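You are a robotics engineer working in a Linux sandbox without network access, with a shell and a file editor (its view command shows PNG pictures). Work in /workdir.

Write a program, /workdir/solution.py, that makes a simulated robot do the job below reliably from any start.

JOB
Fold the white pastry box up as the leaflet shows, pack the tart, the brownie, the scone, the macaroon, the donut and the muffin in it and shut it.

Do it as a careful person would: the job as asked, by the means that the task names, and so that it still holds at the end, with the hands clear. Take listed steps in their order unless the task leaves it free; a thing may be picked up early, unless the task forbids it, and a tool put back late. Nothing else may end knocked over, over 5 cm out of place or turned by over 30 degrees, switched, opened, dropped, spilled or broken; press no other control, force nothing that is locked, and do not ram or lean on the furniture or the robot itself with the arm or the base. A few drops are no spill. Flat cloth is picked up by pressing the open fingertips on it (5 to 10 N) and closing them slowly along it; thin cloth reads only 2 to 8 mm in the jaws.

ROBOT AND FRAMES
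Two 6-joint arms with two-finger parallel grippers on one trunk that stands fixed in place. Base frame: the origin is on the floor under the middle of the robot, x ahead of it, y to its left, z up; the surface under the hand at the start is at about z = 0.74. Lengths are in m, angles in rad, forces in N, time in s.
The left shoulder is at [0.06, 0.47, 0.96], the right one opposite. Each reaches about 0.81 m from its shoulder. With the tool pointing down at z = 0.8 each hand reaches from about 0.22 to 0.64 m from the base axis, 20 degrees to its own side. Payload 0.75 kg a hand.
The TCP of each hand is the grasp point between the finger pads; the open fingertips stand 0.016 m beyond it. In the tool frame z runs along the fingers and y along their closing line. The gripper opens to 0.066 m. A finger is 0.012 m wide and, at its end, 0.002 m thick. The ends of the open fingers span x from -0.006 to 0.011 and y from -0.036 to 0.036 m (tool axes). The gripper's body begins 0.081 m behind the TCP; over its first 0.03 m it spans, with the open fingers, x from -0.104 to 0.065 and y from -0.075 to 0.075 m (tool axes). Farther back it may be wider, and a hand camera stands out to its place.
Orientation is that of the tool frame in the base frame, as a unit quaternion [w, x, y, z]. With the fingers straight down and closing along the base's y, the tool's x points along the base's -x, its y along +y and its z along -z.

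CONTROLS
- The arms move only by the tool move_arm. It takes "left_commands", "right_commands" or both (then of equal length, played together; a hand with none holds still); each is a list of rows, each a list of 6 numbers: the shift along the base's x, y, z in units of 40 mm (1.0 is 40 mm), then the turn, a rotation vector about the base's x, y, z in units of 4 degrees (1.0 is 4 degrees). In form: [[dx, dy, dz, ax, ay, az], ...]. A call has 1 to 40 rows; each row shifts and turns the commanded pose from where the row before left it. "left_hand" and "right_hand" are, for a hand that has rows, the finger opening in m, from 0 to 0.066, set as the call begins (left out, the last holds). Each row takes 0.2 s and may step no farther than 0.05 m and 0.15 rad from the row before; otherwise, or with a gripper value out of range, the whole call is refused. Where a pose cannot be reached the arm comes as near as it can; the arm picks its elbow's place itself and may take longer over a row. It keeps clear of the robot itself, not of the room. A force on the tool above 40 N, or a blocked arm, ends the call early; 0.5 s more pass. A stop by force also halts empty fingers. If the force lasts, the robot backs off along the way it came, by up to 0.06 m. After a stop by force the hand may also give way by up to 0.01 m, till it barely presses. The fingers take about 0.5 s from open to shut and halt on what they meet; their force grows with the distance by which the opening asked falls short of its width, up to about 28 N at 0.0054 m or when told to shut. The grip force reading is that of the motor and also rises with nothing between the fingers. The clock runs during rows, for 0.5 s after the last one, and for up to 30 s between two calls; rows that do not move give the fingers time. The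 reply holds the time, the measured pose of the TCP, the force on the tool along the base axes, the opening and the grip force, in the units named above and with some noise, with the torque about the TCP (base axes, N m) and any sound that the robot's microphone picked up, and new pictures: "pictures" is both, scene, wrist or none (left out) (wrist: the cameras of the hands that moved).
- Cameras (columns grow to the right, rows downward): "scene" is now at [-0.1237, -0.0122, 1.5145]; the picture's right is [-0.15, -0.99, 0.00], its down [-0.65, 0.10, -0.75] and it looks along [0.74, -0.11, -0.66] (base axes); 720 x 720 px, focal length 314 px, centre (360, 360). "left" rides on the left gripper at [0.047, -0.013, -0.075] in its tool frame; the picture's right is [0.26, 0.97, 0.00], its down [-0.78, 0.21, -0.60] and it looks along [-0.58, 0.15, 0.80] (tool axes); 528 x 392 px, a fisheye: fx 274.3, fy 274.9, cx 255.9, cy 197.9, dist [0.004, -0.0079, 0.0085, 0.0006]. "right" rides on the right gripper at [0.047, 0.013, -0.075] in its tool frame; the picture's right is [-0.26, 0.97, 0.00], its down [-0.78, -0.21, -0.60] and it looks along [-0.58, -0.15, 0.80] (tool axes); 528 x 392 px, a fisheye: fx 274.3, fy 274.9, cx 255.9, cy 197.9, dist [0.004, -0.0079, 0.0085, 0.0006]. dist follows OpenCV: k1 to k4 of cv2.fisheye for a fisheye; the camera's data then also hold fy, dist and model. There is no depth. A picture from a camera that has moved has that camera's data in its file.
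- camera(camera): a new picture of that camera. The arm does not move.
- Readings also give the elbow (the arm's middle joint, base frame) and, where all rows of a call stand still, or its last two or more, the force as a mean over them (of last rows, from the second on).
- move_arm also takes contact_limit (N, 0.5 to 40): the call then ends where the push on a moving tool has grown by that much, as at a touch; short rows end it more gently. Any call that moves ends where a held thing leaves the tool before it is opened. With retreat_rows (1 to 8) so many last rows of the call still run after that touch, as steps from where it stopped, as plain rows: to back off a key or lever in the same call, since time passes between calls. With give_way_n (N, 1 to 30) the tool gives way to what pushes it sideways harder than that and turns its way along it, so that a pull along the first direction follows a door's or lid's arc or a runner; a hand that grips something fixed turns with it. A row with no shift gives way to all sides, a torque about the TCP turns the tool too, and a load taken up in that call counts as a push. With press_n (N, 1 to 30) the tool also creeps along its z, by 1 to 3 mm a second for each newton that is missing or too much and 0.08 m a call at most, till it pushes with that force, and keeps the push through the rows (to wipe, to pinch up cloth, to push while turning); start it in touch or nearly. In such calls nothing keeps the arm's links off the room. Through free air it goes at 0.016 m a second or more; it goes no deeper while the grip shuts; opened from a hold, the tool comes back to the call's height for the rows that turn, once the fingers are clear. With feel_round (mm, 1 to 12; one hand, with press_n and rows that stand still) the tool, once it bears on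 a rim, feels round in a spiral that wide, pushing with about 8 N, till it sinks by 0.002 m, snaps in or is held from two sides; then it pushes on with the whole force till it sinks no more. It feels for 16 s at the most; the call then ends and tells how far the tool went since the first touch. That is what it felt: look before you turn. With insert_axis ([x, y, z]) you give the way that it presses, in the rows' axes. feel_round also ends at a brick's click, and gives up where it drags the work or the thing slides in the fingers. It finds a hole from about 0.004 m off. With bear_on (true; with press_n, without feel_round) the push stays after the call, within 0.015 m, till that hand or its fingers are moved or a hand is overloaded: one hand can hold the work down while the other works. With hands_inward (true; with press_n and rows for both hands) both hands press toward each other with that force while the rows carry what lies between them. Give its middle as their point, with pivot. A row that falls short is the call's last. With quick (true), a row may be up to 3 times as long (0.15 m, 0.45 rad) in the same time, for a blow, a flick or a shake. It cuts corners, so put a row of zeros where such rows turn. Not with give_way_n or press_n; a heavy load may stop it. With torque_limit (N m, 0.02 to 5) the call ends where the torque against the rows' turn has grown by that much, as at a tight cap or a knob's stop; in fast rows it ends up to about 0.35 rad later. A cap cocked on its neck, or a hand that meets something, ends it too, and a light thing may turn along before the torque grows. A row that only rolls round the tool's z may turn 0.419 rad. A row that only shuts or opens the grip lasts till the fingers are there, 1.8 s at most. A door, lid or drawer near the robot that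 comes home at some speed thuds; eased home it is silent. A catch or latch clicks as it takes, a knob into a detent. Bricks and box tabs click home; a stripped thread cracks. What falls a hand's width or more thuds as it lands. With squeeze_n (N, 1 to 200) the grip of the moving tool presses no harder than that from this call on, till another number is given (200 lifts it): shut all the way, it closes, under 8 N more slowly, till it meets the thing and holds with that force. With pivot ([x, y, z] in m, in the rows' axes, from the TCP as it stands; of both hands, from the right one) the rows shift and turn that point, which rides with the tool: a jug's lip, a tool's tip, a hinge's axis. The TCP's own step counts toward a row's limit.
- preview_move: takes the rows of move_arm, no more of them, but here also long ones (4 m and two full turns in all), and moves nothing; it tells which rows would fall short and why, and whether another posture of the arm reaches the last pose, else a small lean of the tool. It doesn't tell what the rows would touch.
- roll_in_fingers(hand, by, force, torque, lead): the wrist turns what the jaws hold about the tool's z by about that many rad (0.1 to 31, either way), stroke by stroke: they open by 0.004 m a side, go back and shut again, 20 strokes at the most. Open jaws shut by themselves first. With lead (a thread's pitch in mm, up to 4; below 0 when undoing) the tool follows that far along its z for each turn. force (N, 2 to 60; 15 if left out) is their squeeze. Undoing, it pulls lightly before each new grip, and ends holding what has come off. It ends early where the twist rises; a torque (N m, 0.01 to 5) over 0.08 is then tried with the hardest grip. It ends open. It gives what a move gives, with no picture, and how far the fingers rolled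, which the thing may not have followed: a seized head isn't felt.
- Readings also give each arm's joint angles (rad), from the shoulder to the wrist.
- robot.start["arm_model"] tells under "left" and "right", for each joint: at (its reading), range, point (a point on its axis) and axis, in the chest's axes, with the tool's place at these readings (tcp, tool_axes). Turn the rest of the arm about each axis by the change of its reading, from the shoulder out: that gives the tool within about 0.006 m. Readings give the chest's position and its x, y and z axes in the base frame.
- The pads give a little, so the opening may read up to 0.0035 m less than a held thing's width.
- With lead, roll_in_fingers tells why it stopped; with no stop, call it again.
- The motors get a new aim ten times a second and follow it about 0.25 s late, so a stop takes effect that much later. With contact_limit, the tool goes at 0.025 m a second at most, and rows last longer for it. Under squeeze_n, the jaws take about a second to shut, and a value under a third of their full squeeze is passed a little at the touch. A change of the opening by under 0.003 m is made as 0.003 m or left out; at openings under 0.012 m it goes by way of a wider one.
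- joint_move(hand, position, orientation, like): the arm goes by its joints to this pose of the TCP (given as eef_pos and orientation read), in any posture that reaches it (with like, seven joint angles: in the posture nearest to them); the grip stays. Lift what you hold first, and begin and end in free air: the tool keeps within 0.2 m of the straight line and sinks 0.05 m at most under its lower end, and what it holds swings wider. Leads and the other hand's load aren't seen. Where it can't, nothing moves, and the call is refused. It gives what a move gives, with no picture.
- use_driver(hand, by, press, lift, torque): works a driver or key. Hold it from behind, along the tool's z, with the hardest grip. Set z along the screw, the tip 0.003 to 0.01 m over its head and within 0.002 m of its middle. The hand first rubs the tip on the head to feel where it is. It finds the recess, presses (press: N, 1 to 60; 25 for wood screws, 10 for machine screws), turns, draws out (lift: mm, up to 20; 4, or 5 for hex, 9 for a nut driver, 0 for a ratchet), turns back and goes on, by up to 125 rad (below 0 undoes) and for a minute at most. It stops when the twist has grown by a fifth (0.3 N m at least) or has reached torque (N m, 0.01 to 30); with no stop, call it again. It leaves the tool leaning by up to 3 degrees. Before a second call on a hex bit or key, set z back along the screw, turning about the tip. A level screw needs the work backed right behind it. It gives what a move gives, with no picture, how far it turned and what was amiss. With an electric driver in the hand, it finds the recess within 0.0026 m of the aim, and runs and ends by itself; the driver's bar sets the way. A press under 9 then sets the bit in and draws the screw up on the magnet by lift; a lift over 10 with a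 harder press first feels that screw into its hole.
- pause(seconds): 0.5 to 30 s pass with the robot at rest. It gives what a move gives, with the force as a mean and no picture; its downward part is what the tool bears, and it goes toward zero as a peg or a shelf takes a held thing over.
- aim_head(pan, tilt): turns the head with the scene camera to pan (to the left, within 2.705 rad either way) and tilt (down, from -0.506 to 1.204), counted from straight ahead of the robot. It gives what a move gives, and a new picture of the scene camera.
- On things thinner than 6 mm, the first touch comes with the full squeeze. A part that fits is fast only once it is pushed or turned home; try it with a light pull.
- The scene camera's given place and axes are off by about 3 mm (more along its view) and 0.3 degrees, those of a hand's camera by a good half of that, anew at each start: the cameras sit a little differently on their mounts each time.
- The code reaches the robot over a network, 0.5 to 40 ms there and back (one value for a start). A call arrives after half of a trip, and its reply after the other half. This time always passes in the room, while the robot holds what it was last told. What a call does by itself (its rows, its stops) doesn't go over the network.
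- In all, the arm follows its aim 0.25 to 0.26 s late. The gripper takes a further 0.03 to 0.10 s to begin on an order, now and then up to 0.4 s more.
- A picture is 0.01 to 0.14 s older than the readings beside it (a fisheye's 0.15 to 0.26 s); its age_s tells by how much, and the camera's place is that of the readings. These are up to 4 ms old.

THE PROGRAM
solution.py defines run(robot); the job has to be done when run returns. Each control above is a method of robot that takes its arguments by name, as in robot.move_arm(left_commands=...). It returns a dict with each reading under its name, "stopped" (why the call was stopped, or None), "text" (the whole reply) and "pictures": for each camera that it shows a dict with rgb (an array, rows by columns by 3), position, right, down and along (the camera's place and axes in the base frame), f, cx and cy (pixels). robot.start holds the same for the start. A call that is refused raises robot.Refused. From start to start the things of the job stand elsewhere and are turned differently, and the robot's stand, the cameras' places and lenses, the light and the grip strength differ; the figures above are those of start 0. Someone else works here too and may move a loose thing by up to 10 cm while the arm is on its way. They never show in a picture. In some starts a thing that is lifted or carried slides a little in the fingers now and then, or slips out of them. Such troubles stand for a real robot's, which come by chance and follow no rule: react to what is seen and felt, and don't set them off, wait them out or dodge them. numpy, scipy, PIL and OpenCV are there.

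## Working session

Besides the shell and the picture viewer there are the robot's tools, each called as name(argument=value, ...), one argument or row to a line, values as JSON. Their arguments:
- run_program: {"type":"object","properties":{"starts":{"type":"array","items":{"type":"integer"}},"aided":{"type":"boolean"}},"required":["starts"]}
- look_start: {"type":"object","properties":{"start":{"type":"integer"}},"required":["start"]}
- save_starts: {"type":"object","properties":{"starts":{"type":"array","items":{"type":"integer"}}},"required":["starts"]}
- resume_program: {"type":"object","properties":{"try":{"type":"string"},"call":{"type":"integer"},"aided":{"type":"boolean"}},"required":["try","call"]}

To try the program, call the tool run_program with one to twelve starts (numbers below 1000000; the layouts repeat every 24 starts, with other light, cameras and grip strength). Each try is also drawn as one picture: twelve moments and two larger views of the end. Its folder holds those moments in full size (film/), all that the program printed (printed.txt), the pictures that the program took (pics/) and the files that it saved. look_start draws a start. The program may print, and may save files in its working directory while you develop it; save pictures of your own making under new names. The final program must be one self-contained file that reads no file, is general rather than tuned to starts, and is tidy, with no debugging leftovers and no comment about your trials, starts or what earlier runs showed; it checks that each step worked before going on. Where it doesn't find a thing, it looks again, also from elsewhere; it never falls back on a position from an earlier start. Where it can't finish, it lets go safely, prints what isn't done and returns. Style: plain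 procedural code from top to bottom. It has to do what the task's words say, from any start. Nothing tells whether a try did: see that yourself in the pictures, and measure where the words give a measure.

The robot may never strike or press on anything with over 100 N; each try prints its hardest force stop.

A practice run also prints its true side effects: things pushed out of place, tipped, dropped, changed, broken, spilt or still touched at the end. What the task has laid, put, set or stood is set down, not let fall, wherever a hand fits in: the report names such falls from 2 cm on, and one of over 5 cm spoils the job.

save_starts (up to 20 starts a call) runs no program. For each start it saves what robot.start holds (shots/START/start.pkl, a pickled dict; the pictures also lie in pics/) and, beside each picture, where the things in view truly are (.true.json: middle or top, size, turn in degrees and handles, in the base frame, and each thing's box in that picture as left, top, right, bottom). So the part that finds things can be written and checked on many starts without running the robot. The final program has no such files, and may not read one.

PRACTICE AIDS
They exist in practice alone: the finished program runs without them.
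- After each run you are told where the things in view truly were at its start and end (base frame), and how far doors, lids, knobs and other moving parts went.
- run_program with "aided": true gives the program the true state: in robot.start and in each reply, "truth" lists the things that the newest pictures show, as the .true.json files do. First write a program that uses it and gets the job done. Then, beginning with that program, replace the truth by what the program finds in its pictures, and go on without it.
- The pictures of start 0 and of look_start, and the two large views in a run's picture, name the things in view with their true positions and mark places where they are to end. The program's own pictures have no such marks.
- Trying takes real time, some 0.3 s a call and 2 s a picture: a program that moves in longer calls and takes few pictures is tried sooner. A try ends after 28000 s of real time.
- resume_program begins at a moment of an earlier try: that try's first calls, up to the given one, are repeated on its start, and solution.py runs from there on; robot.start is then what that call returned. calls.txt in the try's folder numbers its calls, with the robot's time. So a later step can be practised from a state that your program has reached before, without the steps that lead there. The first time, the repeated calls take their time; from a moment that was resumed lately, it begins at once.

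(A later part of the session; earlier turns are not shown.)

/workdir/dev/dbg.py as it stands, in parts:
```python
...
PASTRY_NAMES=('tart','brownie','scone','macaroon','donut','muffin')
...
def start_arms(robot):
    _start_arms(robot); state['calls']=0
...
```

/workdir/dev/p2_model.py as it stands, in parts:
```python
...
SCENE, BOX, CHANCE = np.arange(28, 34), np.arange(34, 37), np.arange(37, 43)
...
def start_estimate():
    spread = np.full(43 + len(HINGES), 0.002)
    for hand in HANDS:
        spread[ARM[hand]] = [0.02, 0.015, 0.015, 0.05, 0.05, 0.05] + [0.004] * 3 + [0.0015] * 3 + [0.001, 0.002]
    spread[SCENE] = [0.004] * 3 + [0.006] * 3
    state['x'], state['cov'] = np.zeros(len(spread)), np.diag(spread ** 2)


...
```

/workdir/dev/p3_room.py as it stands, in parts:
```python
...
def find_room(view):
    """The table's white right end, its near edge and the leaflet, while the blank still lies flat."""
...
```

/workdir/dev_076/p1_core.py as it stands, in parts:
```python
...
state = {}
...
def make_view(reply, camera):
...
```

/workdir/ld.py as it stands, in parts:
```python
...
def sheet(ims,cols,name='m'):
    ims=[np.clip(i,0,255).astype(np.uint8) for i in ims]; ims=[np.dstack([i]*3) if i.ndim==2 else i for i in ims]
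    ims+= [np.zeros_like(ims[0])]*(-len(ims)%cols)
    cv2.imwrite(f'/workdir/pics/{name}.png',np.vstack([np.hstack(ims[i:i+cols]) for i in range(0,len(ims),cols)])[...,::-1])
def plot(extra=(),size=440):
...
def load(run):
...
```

```bash
cd /workdir; cat dev/p3_room.py; cat dev/dbg.py; cat mke.sh st.sh lg.sh; cat t_plan.py
```

```text
# ---------------------------------------------------------------- the table, the leaflet and the pastries

PLATFORM_FRONT, PLATFORM_TOP = 0.172, 0.835
LEAFLET_SLOPE, LEAFLET_HEIGHT = np.radians(70), 0.27
PASTRY_RADIUS, PASTRY_MIDDLE, SQUARE_SIDE = 0.027, 0.015, 0.044


def top_view(view, middle, half_span, cell, height=0.0):
    """The picture laid on a level plane: the cells' places, their log colours, and which of them are seen."""
    x, y = (np.arange(-half, half + cell / 2, cell) for half in half_span)
    places = np.dstack([*np.meshgrid(middle[0] + x, middle[1] + y, indexing='ij'), np.full((len(x), len(y)), TABLE + height)])
    pixels = to_pixels(view, places).astype(np.float32)
    colours = cv2.remap(np.log(view['rgb'] + 12), pixels, None, cv2.INTER_LINEAR, borderMode=cv2.BORDER_REPLICATE)
    seen = (pixels > 2).all(-1) & (pixels < np.array(view['rgb'].shape[1::-1]) - 3).all(-1)
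    return places, colours, seen & (unit(places - view['pos']) @ view['axes'][2] > 0.2)


def slopes(image, blur):
    """An image's gradient along its two axes, per cell."""
    return np.stack(np.gradient(cv2.GaussianBlur(image, (0, 0), blur), axis=(0, 1)), -1)


def grown(mask, cells):
    return cv2.dilate(mask.astype(np.uint8), np.ones((2 * cells + 1,) * 2, np.uint8)) > 0


def strongest_line(places, gradient, angles, cell):
    """The straight edge beside the blank across which the gradient points toward the blank the most.
    Returns its inward normal, its offset and its length."""
    strong = np.linalg.norm(gradient, axis=-1) > 1
    places, gradient, best = places[strong][:, :2], gradient[strong], (None, None, -1.0)
    for angle in angles:
        normal, along = about_z(angle)[:2, :2].T
        votes = np.clip(gradient @ normal - np.abs(gradient @ along) - 1, 0, 1)
        bins = state['x'][BOX[:2]] @ normal - 0.06 - cell * np.arange(200, -1, -1)
        length = np.convolve(np.histogram(places @ normal, bins, weights=votes)[0] * cell, [0.25, 0.5, 0.25], 'same')
        best = max(best, (normal, bins[length.argmax()] + cell / 2, length.max()), key=lambda b: b[2])
    return best


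def find_leaflet(places, blue, angles):
    """The foot of the leaflet's stand: its middle, the way it faces and its half width."""
    count, labels, stats, _ = cv2.connectedComponentsWithStats(grown(blue, 1).astype(np.uint8))
    if count < 2 or stats[1:, 4].max() < 600:
        return None
    points, best = places[blue & (labels == 1 + stats[1:, 4].argmax())][:, :2], (0, None)
    for angle in angles:
        depth = points @ about_z(angle)[:2, 0]
        foot = np.sort(depth)[20]
        best = max(best, ((depth < foot + 0.02).sum(), angle, foot), key=lambda b: b[0])
    across, along = about_z(best[1])[:2, :2].T
    ends = np.percentile(points[points @ across < best[2] + 0.02] @ along, [0.5, 99.5])
    return {'at': best[2] * across + ends.mean() * along, 'facing': -across, 'half': np.diff(ends)[0] / 2 + 0.005}


def thick(mask, cells):
    """The parts of a mask that are more than so many cells thick."""
    return grown(~grown(~mask, cells // 2), cells // 2)


def find_room(view):
    """The table's white right end, its near edge and the leaflet, while the blank still lies flat."""
    cell = 0.004
    places, colours, seen = top_view(view, (0.625, 0.0), (0.4, 0.8), cell)
    grey, tint = colours.mean(-1), cv2.GaussianBlur(colours[..., 2] - colours[..., 0], (0, 0), 1.0)
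    flat = in_box(places)[..., :2]
    card = np.any([inside_outline(panel[3], flat) for panel in PANELS.values()], 0)
    dark = grey < np.percentile(grey[card & seen], 80) - 1.0
    blue = thick(seen & ~dark & (tint > np.median(tint[card & seen & ~dark]) + 0.1), 2)
    usable = (seen & ~grown(card | blue | thick(dark, 6), 3))[..., None]
    end = strongest_line(places, -slopes(tint, 0.8) * usable / 0.025, np.radians(np.arange(20, 160, 0.5)), cell)
    ahead = np.arctan2(end[0][1], end[0][0]) - np.pi / 2
    near = strongest_line(places, slopes(grey, 0.8) * usable / 0.08, ahead + np.radians(np.arange(-3, 3.1, 0.5)), cell)
    state['edges'] = [line[:2] for line in (end, near) if line[2] > 0.12]
    state['leaflet'] = find_leaflet(places, blue, ahead + np.radians(np.arange(-35, 36, 1.0)))


def within_table(places):
    """How far places lie inside the table's known edges and in front of the platform."""
    return np.min([places[..., 0] - PLATFORM_FRONT] + [places[..., :2] @ normal - offset for normal, offset in state['edges']], 0)


def gap_to_leaflet(places):
    leaflet = state['leaflet']
    if leaflet is None:
        return np.ones(places.shape[:-1])
    flat, height = places[..., :2] - leaflet['at'], places[..., 2] - TABLE
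    before = flat @ leaflet['facing'] * np.sin(LEAFLET_SLOPE) + height * np.cos(LEAFLET_SLOPE)
    beside = np.abs(flat @ [leaflet['facing'][1], -leaflet['facing'][0]]) - leaflet['half']
    gaps = np.stack([before, beside, height - LEAFLET_HEIGHT])
    return np.linalg.norm(np.maximum(gaps, 0), axis=0) + np.minimum(gaps.max(0), 0)


def pastry_outlines(step):
    """Outlines as seen from above: points, their normals' angles, and the turn of the square ones."""
    around = np.radians(np.arange(0, 360, 10.0))
    ring = np.column_stack([np.cos(around), np.sin(around)])
    outlines = [(radius * ring, around, None) for radius in np.arange(0.019, 0.028, step)]
    for angle in np.arange(0, np.pi / 2 - 0.01, 50 * step):
        normals = angle + np.repeat(np.arange(4), 9) * np.pi / 2
        points = [about_z(n)[:2, :2] @ [SQUARE_SIDE / 2, t * SQUARE_SIDE] for n, t in zip(normals, np.tile(np.linspace(-0.42, 0.42, 9), 4))]
        outlines.append((np.array(points), normals, angle))
    return outlines


def match_pastries(view, middle, half_span, cell, contrast):
    """How well a pastry's outline fits round each place of a level window, and the turn of a square one (else nan)."""
    pad = int(0.06 / cell)
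    places, colours, seen = top_view(view, middle, np.add(half_span, pad * cell), cell, PASTRY_MIDDLE)
    gradient, edges = slopes(colours, 0.8), []
    for angle in np.radians(np.arange(0, 180, 10.0)):
        across, along = (np.linalg.norm(gradient @ way, axis=-1) for way in about_z(angle)[:2, :2].T.astype(np.float32))
        strength = np.maximum(across - along, 0) * seen
        edges.append(strength / (strength + contrast))
    away = np.subtract(middle[:2], view['pos'][:2]) / (view['pos'][2] - TABLE - PASTRY_MIDDLE)
    rows, columns = np.subtract(seen.shape, 2 * pad)
    best, turned = np.zeros((rows, columns), np.float32), np.full((rows, columns), np.nan)
    for points, normals, angle in pastry_outlines(cell):
        side = np.sign(np.cos(normals) * away[0] + np.sin(normals) * away[1])[:, None]
        for tall in (0.008, 0.016, 0.024) if angle is None else (0.021,):
            cells = np.clip(np.round((points + side * away * tall / 2) / cell).astype(int), -pad, pad) + pad
            met = [edges[k][i:i + rows, j:j + columns] for (i, j), k in zip(cells, np.round(np.degrees(normals) / 10).astype(int) % 18)]
            score = sum(np.sqrt(one * opposite) for one, opposite in zip(met[:18], met[18:])) / 18
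            turned[score > best] = np.nan if angle is None else angle
            best = np.maximum(best, score)
    return places[pad:-pad, pad:-pad], best, turned


def behind_leaflet(view, places):
    """Whether the leaflet hides places from the camera."""
    shares = np.linspace(0, min(1.0, LEAFLET_HEIGHT / (view['pos'][2] - TABLE)), 12)
    return np.any([gap_to_leaflet(places + share * (view['pos'] - places)) < 0.02 for share in shares], 0)


def spot_pastries(view, count):
    """The likeliest places of pastries on the table, the best first."""
    places, score, turned = match_pastries(view, (0.49, -0.08), (0.27, 0.42), 0.003, 0.03)
    frames = panel_frames(state['x'][BOX], state['x'][CREASES])
    hidden = hidden_by_box(view, frames, places.reshape(-1, 3), 0.0).reshape(score.shape)
    score[np.isfinite(turned)] -= 0.12
    score[(within_table(places) < 0) | behind_leaflet(view, places) | grown(hidden, 5)] = 0
    found = []
    for _ in range(count):
        best = np.unravel_index(score.argmax(), score.shape)
        found.append({'at': places[best].copy(), 'turn': turned[best], 'score': score[best]})
        score[np.linalg.norm(places - places[best], axis=-1) < 0.042] = 0
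    return found


import pickle, time, base64, traceback
np.set_printoptions(linewidth=200, precision=1, suppress=True)
LOG = []
TRUE_NAMES={'left side':'side-','right side':'side+','left front ear':'front ear-','right front ear':'front ear+','left back ear':'back ear-','right back ear':'back ear+','front wall':'front','wall top':'top','inner wall':'inner','back wall':'back','lid':'lid','left lid wing':'wing-','right lid wing':'wing+','lid flap':'flap'}
SHORT={'side-':'s-','side+':'s+','front ear-':'fe-','front ear+':'fe+','back ear-':'be-','back ear+':'be+','front':'F','top':'T','inner':'I','back':'B','lid':'L','wing-':'w-','wing+':'w+','flap':'fl','floor':'P'}
MIDS={'floor':(0,0),'front':(0,-0.1305),'top':(0,-0.159),'inner':(0,-0.187),'back':(0,0.1305),'lid':(0,0.2575),'flap':(0,0.3805)}
for _s,_t in ((1,'+'),(-1,'-')): MIDS.update({'side'+_t:(_s*0.127,0),'front ear'+_t:(_s*0.127,-0.1315),'back ear'+_t:(_s*0.127,0.131),'wing'+_t:(_s*0.119,0.2575)})
PASTRY_NAMES=('tart','brownie','scone','macaroon','donut','muffin')
def true_angles(r):
    out={}
    for t in r.get('truth',[]):
        n=TRUE_NAMES.get(t['name'].replace('white pastry box','').strip())
        if n and 'now' in t: out[n]=t['now']
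    return out
def parts(r):
    return ' '.join('%s%.0f'%(SHORT[n]+'=',a) for n,a in true_angles(r).items() if abs(a)>1.5)
def truth_pose(r):
    seen={}; A=state['x'][CREASES].copy(); b=None
    for t in r.get('truth',[]):
        k=t['name'].replace('white pastry box','').strip(); n='floor' if k=='' else TRUE_NAMES.get(k)
        if n: seen[n]=t['centre']
        if n=='floor': b=np.r_[t['centre'][:2],np.radians(t['yaw'])]
        if n and n!='floor': A[HINGES.index(n)]=np.radians(t['now'])
    if b is None: return None,A
    def res(p):
        fr=panel_frames(p,A)
        return np.r_[np.concatenate([(fr[n][0]@[*MIDS[n],0]+fr[n][1]-c)[:2] for n,c in seen.items()]),(p[2]-b[2])*0.1]
    return least_squares(res,b,loss='soft_l1',f_scale=0.001).x,A
def status():
    r=state['reply']; b,A=truth_pose(r); x=state['x'][BOX]
    s='box(%.0f,%.0f,%.1f)'%(x[0]*1000,x[1]*1000,np.degrees(x[2]))
    if b is not None: s+=' err(%.1f,%.1f,%.1f)'%((x[0]-b[0])*1000,(x[1]-b[1])*1000,np.degrees(x[2]-b[2]))
    off=['%s:%.0f/%.0f'%(SHORT[n],crease_angle(n),a) for n,a in true_angles(r).items() if abs(crease_angle(n)-a)>6]
    return s+(' OFF '+' '.join(off) if off else '')
def true_pastries(r):
    return {t['name']:t for t in r.get('truth',[]) if t['name'] in PASTRY_NAMES}
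class Spy:
    def __init__(s,robot): s.r=robot; s.start=robot.start; s.Refused=robot.Refused
    def __getattr__(s,name):
        f=getattr(s.r,name)
        def g(**k):
            state['calls']+=1
            r=f(**k)
            if r.get('pictures'):
                LOG.append((state['calls'],state.get('tag',''),dict(r,pictures={c:{a:b for a,b in p.items() if a!='rgb'} for c,p in r['pictures'].items()}),state['x'].copy(),state['cov'].copy()))
            extra=[l for l in r['text'].split('\n') if l and not l.startswith(('left_','right_','chest','head','time','left joints','right joints','stops so far','taken'))]
            if extra: print('  !!',state['calls'],[e[:130] for e in extra])
            return r
        return g
def say(tag,hand,point=TIP):
    a=state['arm'][hand]; p,R=pose_now(hand); g=a['goal']; r=state['reply']
    print(state['calls'],tag,hand[0],'tip',in_box(p+R@point)*1000,'err',(p+R@point-g[0]-g[1]@point)@about_z(state['x'][BOX[2]])*1000,np.degrees(rotvec(R@g[1].T)),'F',np.array(r[hand+'_ft_force']).round(),'w%.1f/%.0f'%(r[hand+'_grip_width']*1000,r[hand+'_finger_force']),parts(r) if r.get('pictures') else '')
def peek(tag=''):
    snapshot('scene'); print(state['calls'],'peek',tag,parts(state['reply']),status())
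def save_state(key=None):
    s={k:v for k,v in state.items() if k not in('robot','reply')}; s['key']=key
    pickle.dump(s,open('state_%d.pkl'%state['calls'],'wb'))
def traced(name,show):
    f=globals()[name]
    def g(*a,**k):
        r=f(*a,**k); text=show(r,*a,**k)
        if text: print('   ',state['calls'],name,text)
        return r
    globals()[name]=g
def share_of(view):
    return '%d/%d'%(view['met'].sum(),view['wanted'].sum())
traced('look_over',lambda v,*a:share_of(v)+' '+status())
traced('look_close',lambda r,h:h+' '+status()+' s%.1f/%.1f'%(crease_angle('side+'),crease_angle('side-')))
traced('judge',lambda r,h,c:'%d %s %s %s'%(r,[int(s) for s in state['scores']],status(),parts(state['reply'])))
traced('hold',lambda r,h,*a:'%s %s'%(h,(np.array(state['touch'])-TABLE)*1000))
traced('settle',lambda r,*a,**k:str(np.array(r,float)))
traced('drag_box',lambda r,t:'%s'%(t*[1000,1000,57.3]))
def nearest_true(p):
    T=state.get('true pastries',{}); T.update(true_pastries(state['reply'])); state['true pastries']=T
    if not T: return '(%.0f,%.0f)%.2f'%(p['at'][0]*1000,p['at'][1]*1000,p['score'])
    n=min(T,key=lambda n:np.linalg.norm(np.array(T[n]['centre'][:2])-p['at'][:2])); e=(p['at'][:2]-T[n]['centre'][:2])*1000
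    return '%s(%.0f,%.0f)e(%.0f,%.0f)%.2f%s'%(n[:3],p['at'][0]*1000,p['at'][1]*1000,e[0],e[1],p['score'],'' if np.isnan(p['turn']) else 'sq')
traced('find_pastries',lambda r:' '.join(nearest_true(p) for p in state['loose']))
traced('see_pastries',lambda r,*a,**k:' '.join(nearest_true(p) for p in r) or 'none')
traced('check_jaws',lambda r,h,*a:'%s %.1f/%.0f'%(h,jaws(h)[0]*1000,jaws(h)[1]))
_attempt=attempt
STOP_AT=None
class Done(Exception): pass
def attempt(what,step,*arguments):
    key=(what,arguments)
    if state.get('key'):
        if state['key']!=key: return
        state['key']=None
    if STOP_AT and what.startswith(STOP_AT): save_state(key); print('STOP',state['calls'],what); raise Done()
    state['tag']=what; save_state(key); t=time.process_time()
    print('== %d t=%.0f %s %s'%(state['calls'],state['reply']['time_s'],what,arguments))
    r=_attempt(what,step,*arguments)
    peek('cpu %.0f'%(time.process_time()-t))
    return r
_run=run
_start_arms=start_arms
def start_arms(robot):
    _start_arms(robot); state['calls']=0
def guarded(f):
    try: f()
    except Done: pass
    except Exception: print(traceback.format_exc())
    pickle.dump((LOG,state['mount']),open('log.pkl','wb'))
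    print('END',state['calls'],state['reply']['time_s']); print(' '*3500)
def load_state(robot):
    state.update(pickle.loads(base64.b64decode(BLOB))); state['robot']=Spy(robot); state['reply']=robot.start
def resumed(robot):
    load_state(robot)
    try: do_job(); print('The box is folded, packed and shut.')
    except GiveUp as step: print('Not done',step)
    let_go()
    for hand in HANDS: rest(hand)
def run(robot):
    guarded(lambda: resumed(robot) if robot.start['time_s']>0.01 else _run(Spy(robot)))
#!/bin/bash
./mk.sh $(cd dev; ls p[0-9]_*.py) dbg.py state.py "$@"
#!/bin/bash
# st.sh run_dir call -> dev/state.py
python - "$1" "$2" <<'P'
import sys,base64,glob
f=glob.glob(f'/workdir/runs/{sys.argv[1]}*/state_{sys.argv[2]}.pkl')[0]
open('/workdir/dev/state.py','w').write('BLOB=%r\n'%base64.b64encode(open(f,'rb').read()).decode())
print(f)
P
#!/bin/bash
# lg.sh run_start [from call] [to call] [extra grep -v pattern] [width]
python - "$@" <<'P'
import sys,re,glob
a=sys.argv[1:]; f=glob.glob('/workdir/runs/%s*/printed.txt'%a[0])[0]
lo,hi=int(a[1]) if len(a)>1 else 0,int(a[2]) if len(a)>2 and int(a[2]) else 99999
skip=a[3] if len(a)>3 else 'look_over|look_close|check_jaws| settle| hold '; w=int(a[4]) if len(a)>4 else 150
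c=0
for l in open(f):
    m=re.match(r'\s*(?:==|!!)?\s*(\d+) ',l)
    if m: c=int(m.group(1))
    if l.strip() and lo<=c<=hi and not (skip and re.search(skip,l)): print(l.strip()[:w])
P
exec(open('/workdir/ld.py').read())
import time
TP=pickle.load(open('true_pose.pkl','rb'))
def find_pastries(): pass
def let_go(): pass
def drag_box(t):
    if np.abs(t-state['x'][BOX]).max()>1e-6: out.append('drag(%.0f,%.0f,%.0f)'%(t[0]*1000,t[1]*1000,np.degrees(t[2])))
    state['x'][BOX]=t
def carry_pastry(p,tn):
    c,h,s,e=plan_carry(p,tn); state['loose']=[q for q in state['loose'] if q is not p]
    out.append('%s%s%d(%.0f,%.0f)c%.1f'%(p['name'][:2],h[0].upper(),s[2],e[0][0]*100,e[0][1]*100,c) if not is_in_box(np.r_[e[0][:2],0]) else '%s%s%d:c%.1f'%(p['name'][:2],h[0].upper(),s[2],c))
    return dict(p,at=np.r_[e[0][:2],0.755],turn=p['turn']+e[1]-s[1])
def count_packed(): pass
def stage(name,needs,lifts):
    t=time.time(); out.append('\n   '+name)
    try: make_room(needs(),lifts)
    except Mishap as m: out.append('MISHAP '+str(m))
    tr=[weigh(n,state['x'][BOX])[2] for n in needs()]
    out.append('worst %.2f #%d %.0fs'%(max(tr),np.argmax(tr),time.time()-t))
for s in map(int,sys.argv[1:]):
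    r=pickle.load(open(f'shots/{s}/start.pkl','rb'))
    class R: start=r
    start_estimate(); start_arms(R); state.update({'edges': [], 'leaflet': None, 'loose': [], 'packed': [], 'empty': []})
    state['x'][BOX]=TP[s%24]; find_room(make_view(r,'scene'))
    T=json.load(open(glob.glob(f'shots/{s}/pics/*scene*.true.json')[0]))['things']
    state['loose']=[{'at':np.r_[t['centre'][:2],0.755],'name':t['name'],'turn':np.radians(t['yaw']) if t['name']=='brownie' else np.nan} for t in T if t['name'] in ('tart','brownie','scone','macaroon','donut','muffin')]
    out=['%d: (%.0f,%.0f,%.0f) n=%d'%(s,TP[s%24][0]*1000,TP[s%24][1]*1000,np.degrees(TP[s%24][2]),len(state['loose']))]
    stage('walls',wall_needs,True)
    set_creases(dict.fromkeys(SIDES+EARS,90)); set_creases({'front':13})
    stage('front',lambda:[front_need(raise_poses, SWEEP_OPENING), *roll_needs()],False)
    set_creases({'front':90,'top':88,'inner':92})
    stage('lid',lid_needs,True)
    set_creases({'wing-':97,'wing+':97,'flap':72,'back':48,'lid':10})
    stage('pack',pack_needs,True); t=time.time()
    for k in range(14):
        if state['loose']:
            try: pack_one()
            except Mishap as m: out.append('MISHAP '+str(m)); break
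    out.append('%.0fs'%(time.time()-t))
    print(' '.join(out),flush=True)
```

```bash
cd /workdir; sed -n 1,130p dev/p2_model.py; cat ld.py
```

```text
# ---------------------------------------------------------------- the box
# Box frame: origin in the middle of the floor, +y toward the lid, z up from the table.
# A panel: parent, a point on its crease, the way it reaches from there, its outline when flat.
# The floor's own angle is the pitch of the box about its front edge.

SIDE_X, EAR_Y, END_Y, WALL = 0.101, 0.102, 0.1045, 0.052
LID_X, LID_START, LID_END = 0.0975, 0.1565, 0.3585


def rectangle(half_width, y0, y1):
    return [(-half_width, y0), (half_width, y0), (half_width, y1), (-half_width, y1)]


def build_panels():
    panels = {
        'floor': ('table', (0, -END_Y), (0, 1), rectangle(SIDE_X, -END_Y, END_Y)),
        'front': ('floor', (0, -END_Y), (0, -1), rectangle(0.1015, -END_Y, -0.1565)),
        'top': ('front', (0, -0.1565), (0, -1), rectangle(0.0995, -0.1565, -0.1612)),
        'inner': ('top', (0, -0.1612), (0, -1), rectangle(0.099, -0.1612, -0.2105)),
        'back': ('floor', (0, END_Y), (0, 1), rectangle(0.1015, END_Y, LID_START)),
        'lid': ('back', (0, LID_START), (0, 1), rectangle(LID_X, LID_START, LID_END)),
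        'flap': ('lid', (0, LID_END), (0, 1), [(-0.095, LID_END), (0.095, LID_END), (0.081, 0.4025), (-0.081, 0.4025)]),
    }
    for s, tag in ((-1, '-'), (1, '+')):
        shapes = {
            'side': ('floor', (SIDE_X, 0), (1, 0), [(SIDE_X, -EAR_Y), (0.153, -EAR_Y), (0.153, EAR_Y), (SIDE_X, EAR_Y)]),
            'front ear': ('side' + tag, (0.127, -EAR_Y), (0, -1),
                          [(0.103, -EAR_Y), (0.153, -EAR_Y), (0.153, -0.14), (0.142, -0.16), (0.103, -0.16)]),
            'back ear': ('side' + tag, (0.127, EAR_Y), (0, 1),
                         [(0.103, EAR_Y), (0.153, EAR_Y), (0.153, 0.138), (0.142, 0.1585), (0.103, 0.1585)]),
            'wing': ('lid', (LID_X, 0.258), (1, 0),
                     [(LID_X, 0.162), (LID_X, 0.353), (0.1405, 0.337), (0.1405, 0.21), (0.125, 0.182), (0.11, 0.167)]),
        }
        for name, (parent, crease, reach, outline) in shapes.items():
            panels[name + tag] = (parent, (s * crease[0], crease[1]), (s * reach[0], reach[1]),
                                  [(s * x, y) for x, y in outline])
    return panels


PANELS = build_panels()
HINGES = [name for name in PANELS if name != 'floor'] + ['floor']


def inside_outline(outline, points):
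    """Whether flat points lie in a convex outline."""
    a = np.array(outline)
    edge = np.roll(a, -1, 0) - a
    rel = points[..., None, :] - a
    cross = edge[:, 0] * rel[..., 1] - edge[:, 1] * rel[..., 0]
    return (cross >= 0).all(-1) | (cross <= 0).all(-1)


def build_marks(spacing=0.006):
    """Points along the panels' outlines: panel, place, direction, outward normal, and the panel
    that lies beyond the point on the flat blank, if there is one."""
    marks = []
    for name, (parent, crease, reach, outline) in PANELS.items():
        corners = np.array(outline)
        for a, b in zip(corners, np.roll(corners, -1, 0)):
            length = np.linalg.norm(b - a)
            along = (b - a) / length
            normal = np.array([along[1], -along[0]])
            normal *= np.sign(normal @ (a - corners.mean(0)))
            for d in np.arange(0.004, length - 0.003, spacing):
                p = a + along * d
                beyond = [n for n in PANELS if n != name and inside_outline(PANELS[n][3], p + normal * 0.004)]
                marks.append((name, p, along, normal, beyond[0] if beyond else ''))
    return {key: np.array([m[i] for m in marks]) for i, key in enumerate(('panel', 'at', 'along', 'out', 'beyond'))}


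MARKS = build_marks()


def panel_frames(box, angles):
    """Rotation and shift of each panel, from the flat blank to the base frame."""
    frames, table = {}, (about_z(box[2]), np.array([box[0], box[1], TABLE + CARD / 2]))
    for name, (parent, crease, reach, _) in PANELS.items():
        angle = angles[HINGES.index(name)]
        axis, pivot = np.array([reach[1], -reach[0], 0.0]), np.array([crease[0], crease[1], 0.0])
        k = np.array([[0, 0, axis[1]], [0, 0, -axis[0]], [-axis[1], axis[0], 0.0]])
        fold = np.eye(3) + np.sin(angle) * k + (1 - np.cos(angle)) * k @ k
        rotation, shift = frames.get(parent, table)
        frames[name] = (rotation @ fold, shift + rotation @ (pivot - fold @ pivot))
    return frames


def place_marks(frames, chosen, key='at'):
    placed = np.zeros((len(chosen), 3))
    names = MARKS['panel'][chosen]
    for name in set(names):
        rotation, shift = frames[name]
        mine = names == name
        placed[mine] = MARKS[key][chosen[mine]] @ rotation[:, :2].T + (shift if key == 'at' else 0)
    return placed


# ---------------------------------------------------------------- what is known, and how well
# One vector holds the arms' joint offsets and camera tilts, the scene camera's error,
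# the box's pose, its crease angles, and the chance error of the picture at hand.

ARM = {'left': np.arange(0, 14), 'right': np.arange(14, 28)}
SCENE, BOX, CHANCE = np.arange(28, 34), np.arange(34, 37), np.arange(37, 43)
CREASE = {name: 43 + i for i, name in enumerate(HINGES)}
CREASES = np.array(list(CREASE.values()))


def start_estimate():
    spread = np.full(43 + len(HINGES), 0.002)
    for hand in HANDS:
        spread[ARM[hand]] = [0.02, 0.015, 0.015, 0.05, 0.05, 0.05] + [0.004] * 3 + [0.0015] * 3 + [0.001, 0.002]
    spread[SCENE] = [0.004] * 3 + [0.006] * 3
    state['x'], state['cov'] = np.zeros(len(spread)), np.diag(spread ** 2)


def loosen(indices, spread):
    state['cov'][indices, indices] += np.square(spread)


def reset(indices, value, spread):
    state['x'][indices] = value
    state['cov'][indices, :] = 0
    state['cov'][:, indices] = 0
    state['cov'][indices, indices] = np.square(spread)


def joint_error(hand, q, x):
    error = x[ARM[hand]][:6].copy()
    error[1:3] += x[ARM[hand]][12:14] * (gravity_torque(hand, q)[1:3] - [6.0, 3.5])
    return error

import pickle,numpy as np,cv2,json,sys,glob
for f in sorted(glob.glob('/workdir/dev/p[0-9]_*.py')): exec(open(f).read())
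np.set_printoptions(linewidth=200, precision=1, suppress=True)
def log(run):
    L,m=pickle.load(open(f'/workdir/runs/{run}/log.pkl','rb'))[:2]; state['mount']=m; return L
def sheet(ims,cols,name='m'):
    ims=[np.clip(i,0,255).astype(np.uint8) for i in ims]; ims=[np.dstack([i]*3) if i.ndim==2 else i for i in ims]
    ims+= [np.zeros_like(ims[0])]*(-len(ims)%cols)
    cv2.imwrite(f'/workdir/pics/{name}.png',np.vstack([np.hstack(ims[i:i+cols]) for i in range(0,len(ims),cols)])[...,::-1])
def plot(extra=(),size=440):
    k=size/0.95
    px=lambda p:(int((0.62-p[1])*k*0.85),int((0.85-p[0])*k*0.85+20))
    X,Y=np.meshgrid(np.arange(int(size*0.72)),np.arange(size),indexing='ij')
    P=np.dstack([0.85-(X-20)/k/0.85,0.62-Y/k/0.85,0*X+TABLE+0.001])
    im=np.where((within_table(P)>0)[...,None],[200,170,120],[60,60,60]).astype(np.uint8)
    im[gap_to_leaflet(P)<0.002]=(120,160,230)
    for pts,c in extra:
        for p in pts: cv2.circle(im,px(p),1,c,-1)
    for p in card_points(): cv2.circle(im,px(p),1,(255,255,255),-1)
    for p in state['loose']: cv2.circle(im,px(p['at']),int(0.025*k*0.85),(200,40,40),-1)
    for h in HANDS:
        for r in (0.56,0.68): cv2.circle(im,px(SHOULDER[h]),int(r*k*0.85),(0,120,0),1)
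    return im

def load(run):
    d=glob.glob(f'/workdir/runs/{run}*')[0] if '/' not in run else run
    L,m=pickle.load(open(d+'/log.pkl','rb'))[:2]; state['mount']=m
    files={c:sorted(glob.glob(d+f'/pics/*_{c}.png'),key=lambda f:int(f.split('/')[-1].split('_')[0])) for c in ('scene','left','right')}
    for c in files:
        mine=[e for e in L if c in e[2]['pictures']]
        for e,f in zip(mine[::-1],files[c][::-1]): e[2]['pictures'][c]['file']=f
    last={}
    out=[]
    for call,tag,r,x,cov in L:
        last.update({k:v for k,v in r.items() if k not in('pictures','truth')})
        for c in r['pictures']: out.append({'call':call,'tag':tag,'camera':c,'reply':dict(last,pictures=r['pictures'],truth=r.get('truth',[])),'x':x,'cov':cov})
    return out
def view_of(e):
    r=e['reply']; p=dict(r['pictures'][e['camera']]); p['rgb']=cv2.imread(p['file'])[...,::-1]
    state['x'],state['cov'],state['reply']=e['x'].copy(),e['cov'].copy(),r
    return make_view(dict(r,pictures={e['camera']:p}),e['camera'])
_src=open('/workdir/dev/dbg.py').read()
exec(_src[_src.index('TRUE_NAMES='):_src.index('class Spy')])
def load_st(run,call):
    d=glob.glob(f'/workdir/runs/{run}*')[0]
    c=max(int(f.split('_')[-1][:-4]) for f in glob.glob(d+'/state_*.pkl') if int(f.split('_')[-1][:-4])<=call)
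    state.update(pickle.load(open(d+f'/state_{c}.pkl','rb'))); state.setdefault('springy',{})
```

```bash
cd /workdir; cat > t_lay.py <<'E'
exec(open('/workdir/ld.py').read())
TP=pickle.load(open('true_pose.pkl','rb'))
ims=[]
for s in range(24):
    r=pickle.load(open(f'shots/{s}/start.pkl','rb'))
    class R: start=r
    start_estimate(); start_arms(R); state.update({'edges': [], 'leaflet': None, 'loose': [], 'packed': [], 'empty': [],'springy':{}})
    state['x'][BOX]=TP[s%24]; find_room(make_view(r,'scene'))
    T=json.load(open(glob.glob(f'shots/{s}/pics/*scene*.true.json')[0]))['things']
    state['loose']=[{'at':np.r_[t['centre'][:2],0.755],'name':t['name']} for t in T if t['name'] in PASTRY_NAMES]
    im=plot(size=260).transpose(0,1,2).copy()
    cv2.putText(im,'%d (%.0f,%.0f,%.0f)'%(s,TP[s][0]*1000,TP[s][1]*1000,np.degrees(TP[s][2])),(2,12),0,0.42,(255,255,0),1)
    ims.append(im)
sheet(ims,6)
E
python t_lay.py
```

```text
(no output)
```

View /workdir/pics/m.png

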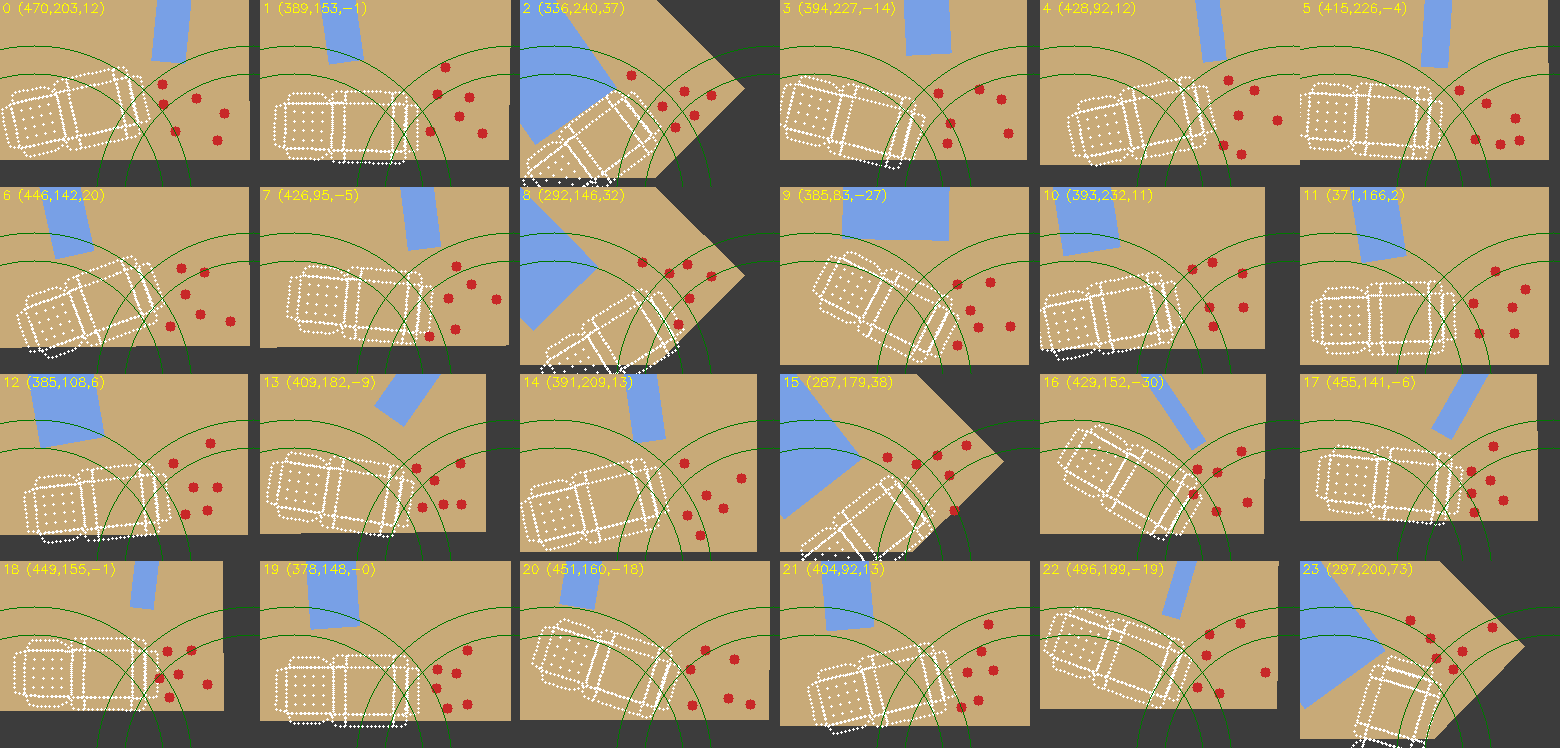

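```bash
cd /workdir; for r in 076_start5 077_start0 077_start1 077_start3; do echo $r; ./lg.sh $r 0 0 'NOTHING' 110 | grep -B6 'drag_box' | grep -E 'drag_box|hold |look_over' | head -24; done
```

```text
076_start5
30 look_over 489/495 box(433,272,-2.2) err(-0.3,6.1,0.5)
36 look_over 402/431 box(434,277,-1.9) err(-0.3,6.0,0.5)
42 look_over 399/425 box(432,279,-1.9) err(-0.3,6.0,0.4)
48 look_over 486/497 box(434,278,-2.0) err(-0.2,5.7,0.4)
54 look_over 485/496 box(435,277,-2.0) err(-0.5,5.9,0.5)
54 drag_box [430. 280.   3.]
217 look_over 291/303 box(371,136,-3.9) err(1.4,5.9,0.2) OFF s-:95/88 s+:95/88
223 look_over 330/340 box(353,116,-3.6) err(1.1,5.9,0.2) OFF s-:95/88 s+:95/88
229 look_over 279/286 box(353,115,-3.5) err(0.9,6.1,0.2) OFF s-:95/88 s+:95/88
235 look_over 279/287 box(354,115,-3.4) err(0.7,6.0,0.2) OFF s-:95/88 s+:95/88
241 look_over 283/294 box(354,114,-3.4) err(0.7,6.2,0.2) OFF s-:95/88 s+:95/88
241 drag_box [342.5 120.    8. ]
294 look_over 402/416 box(350,120,-3.5) err(0.9,6.2,0.1)
300 look_over 238/267 box(405,28,-4.6) err(0.2,6.8,0.2)
306 look_over 282/291 box(406,22,-5.0) err(0.2,7.0,-0.1)
306 drag_box [405.  20.  -7.]
408 look_over 178/302 box(341,38,-5.3) err(-9.8,8.0,0.8) OFF B:37/27
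414 look_over 180/319 box(346,36,-4.6) err(-9.4,8.2,1.0) OFF B:37/27
420 look_over 185/315 box(345,38,-4.8) err(-8.9,8.3,1.0) OFF B:37/27
426 look_over 185/317 box(345,38,-4.8) err(-8.3,8.3,1.1) OFF B:36/27
432 look_over 192/319 box(345,38,-4.9) err(-8.7,8.2,1.0) OFF B:36/26
432 drag_box [342.5  40.   -2. ]
077_start0
44 hold left [0.9 1.7]
48 look_over 452/506 box(434,275,8.8) err(-2.8,0.6,0.1)
52 hold left [1.  1.4]
56 look_over 449/500 box(434,276,8.6) err(-2.7,0.5,0.2)
60 hold left [0.9 1.4]
64 look_over 448/505 box(434,277,8.5) err(-2.8,0.4,0.1)
64 drag_box [430. 280.   3.]
077_start1
28 hold left [1.5 1.1]
32 look_over 495/506 box(429,262,2.3) err(-4.5,-6.5,-0.1)
36 hold left [2.4 2.3]
40 look_over 487/501 box(431,276,2.6) err(-4.5,-7.3,-0.2)
40 drag_box [430. 280.   3.]
077_start3
44 hold left [1.4 1.5]
48 look_over 464/484 box(433,294,-7.4) err(-1.2,-3.4,0.4)
52 hold left [1.3 1.5]
56 look_over 463/482 box(432,296,-7.2) err(-1.0,-3.4,0.3)
60 hold left [1.4 1.5]
64 look_over 462/478 box(435,296,-7.1) err(-1.3,-3.5,0.2)
64 drag_box [430. 300.   3.]
```

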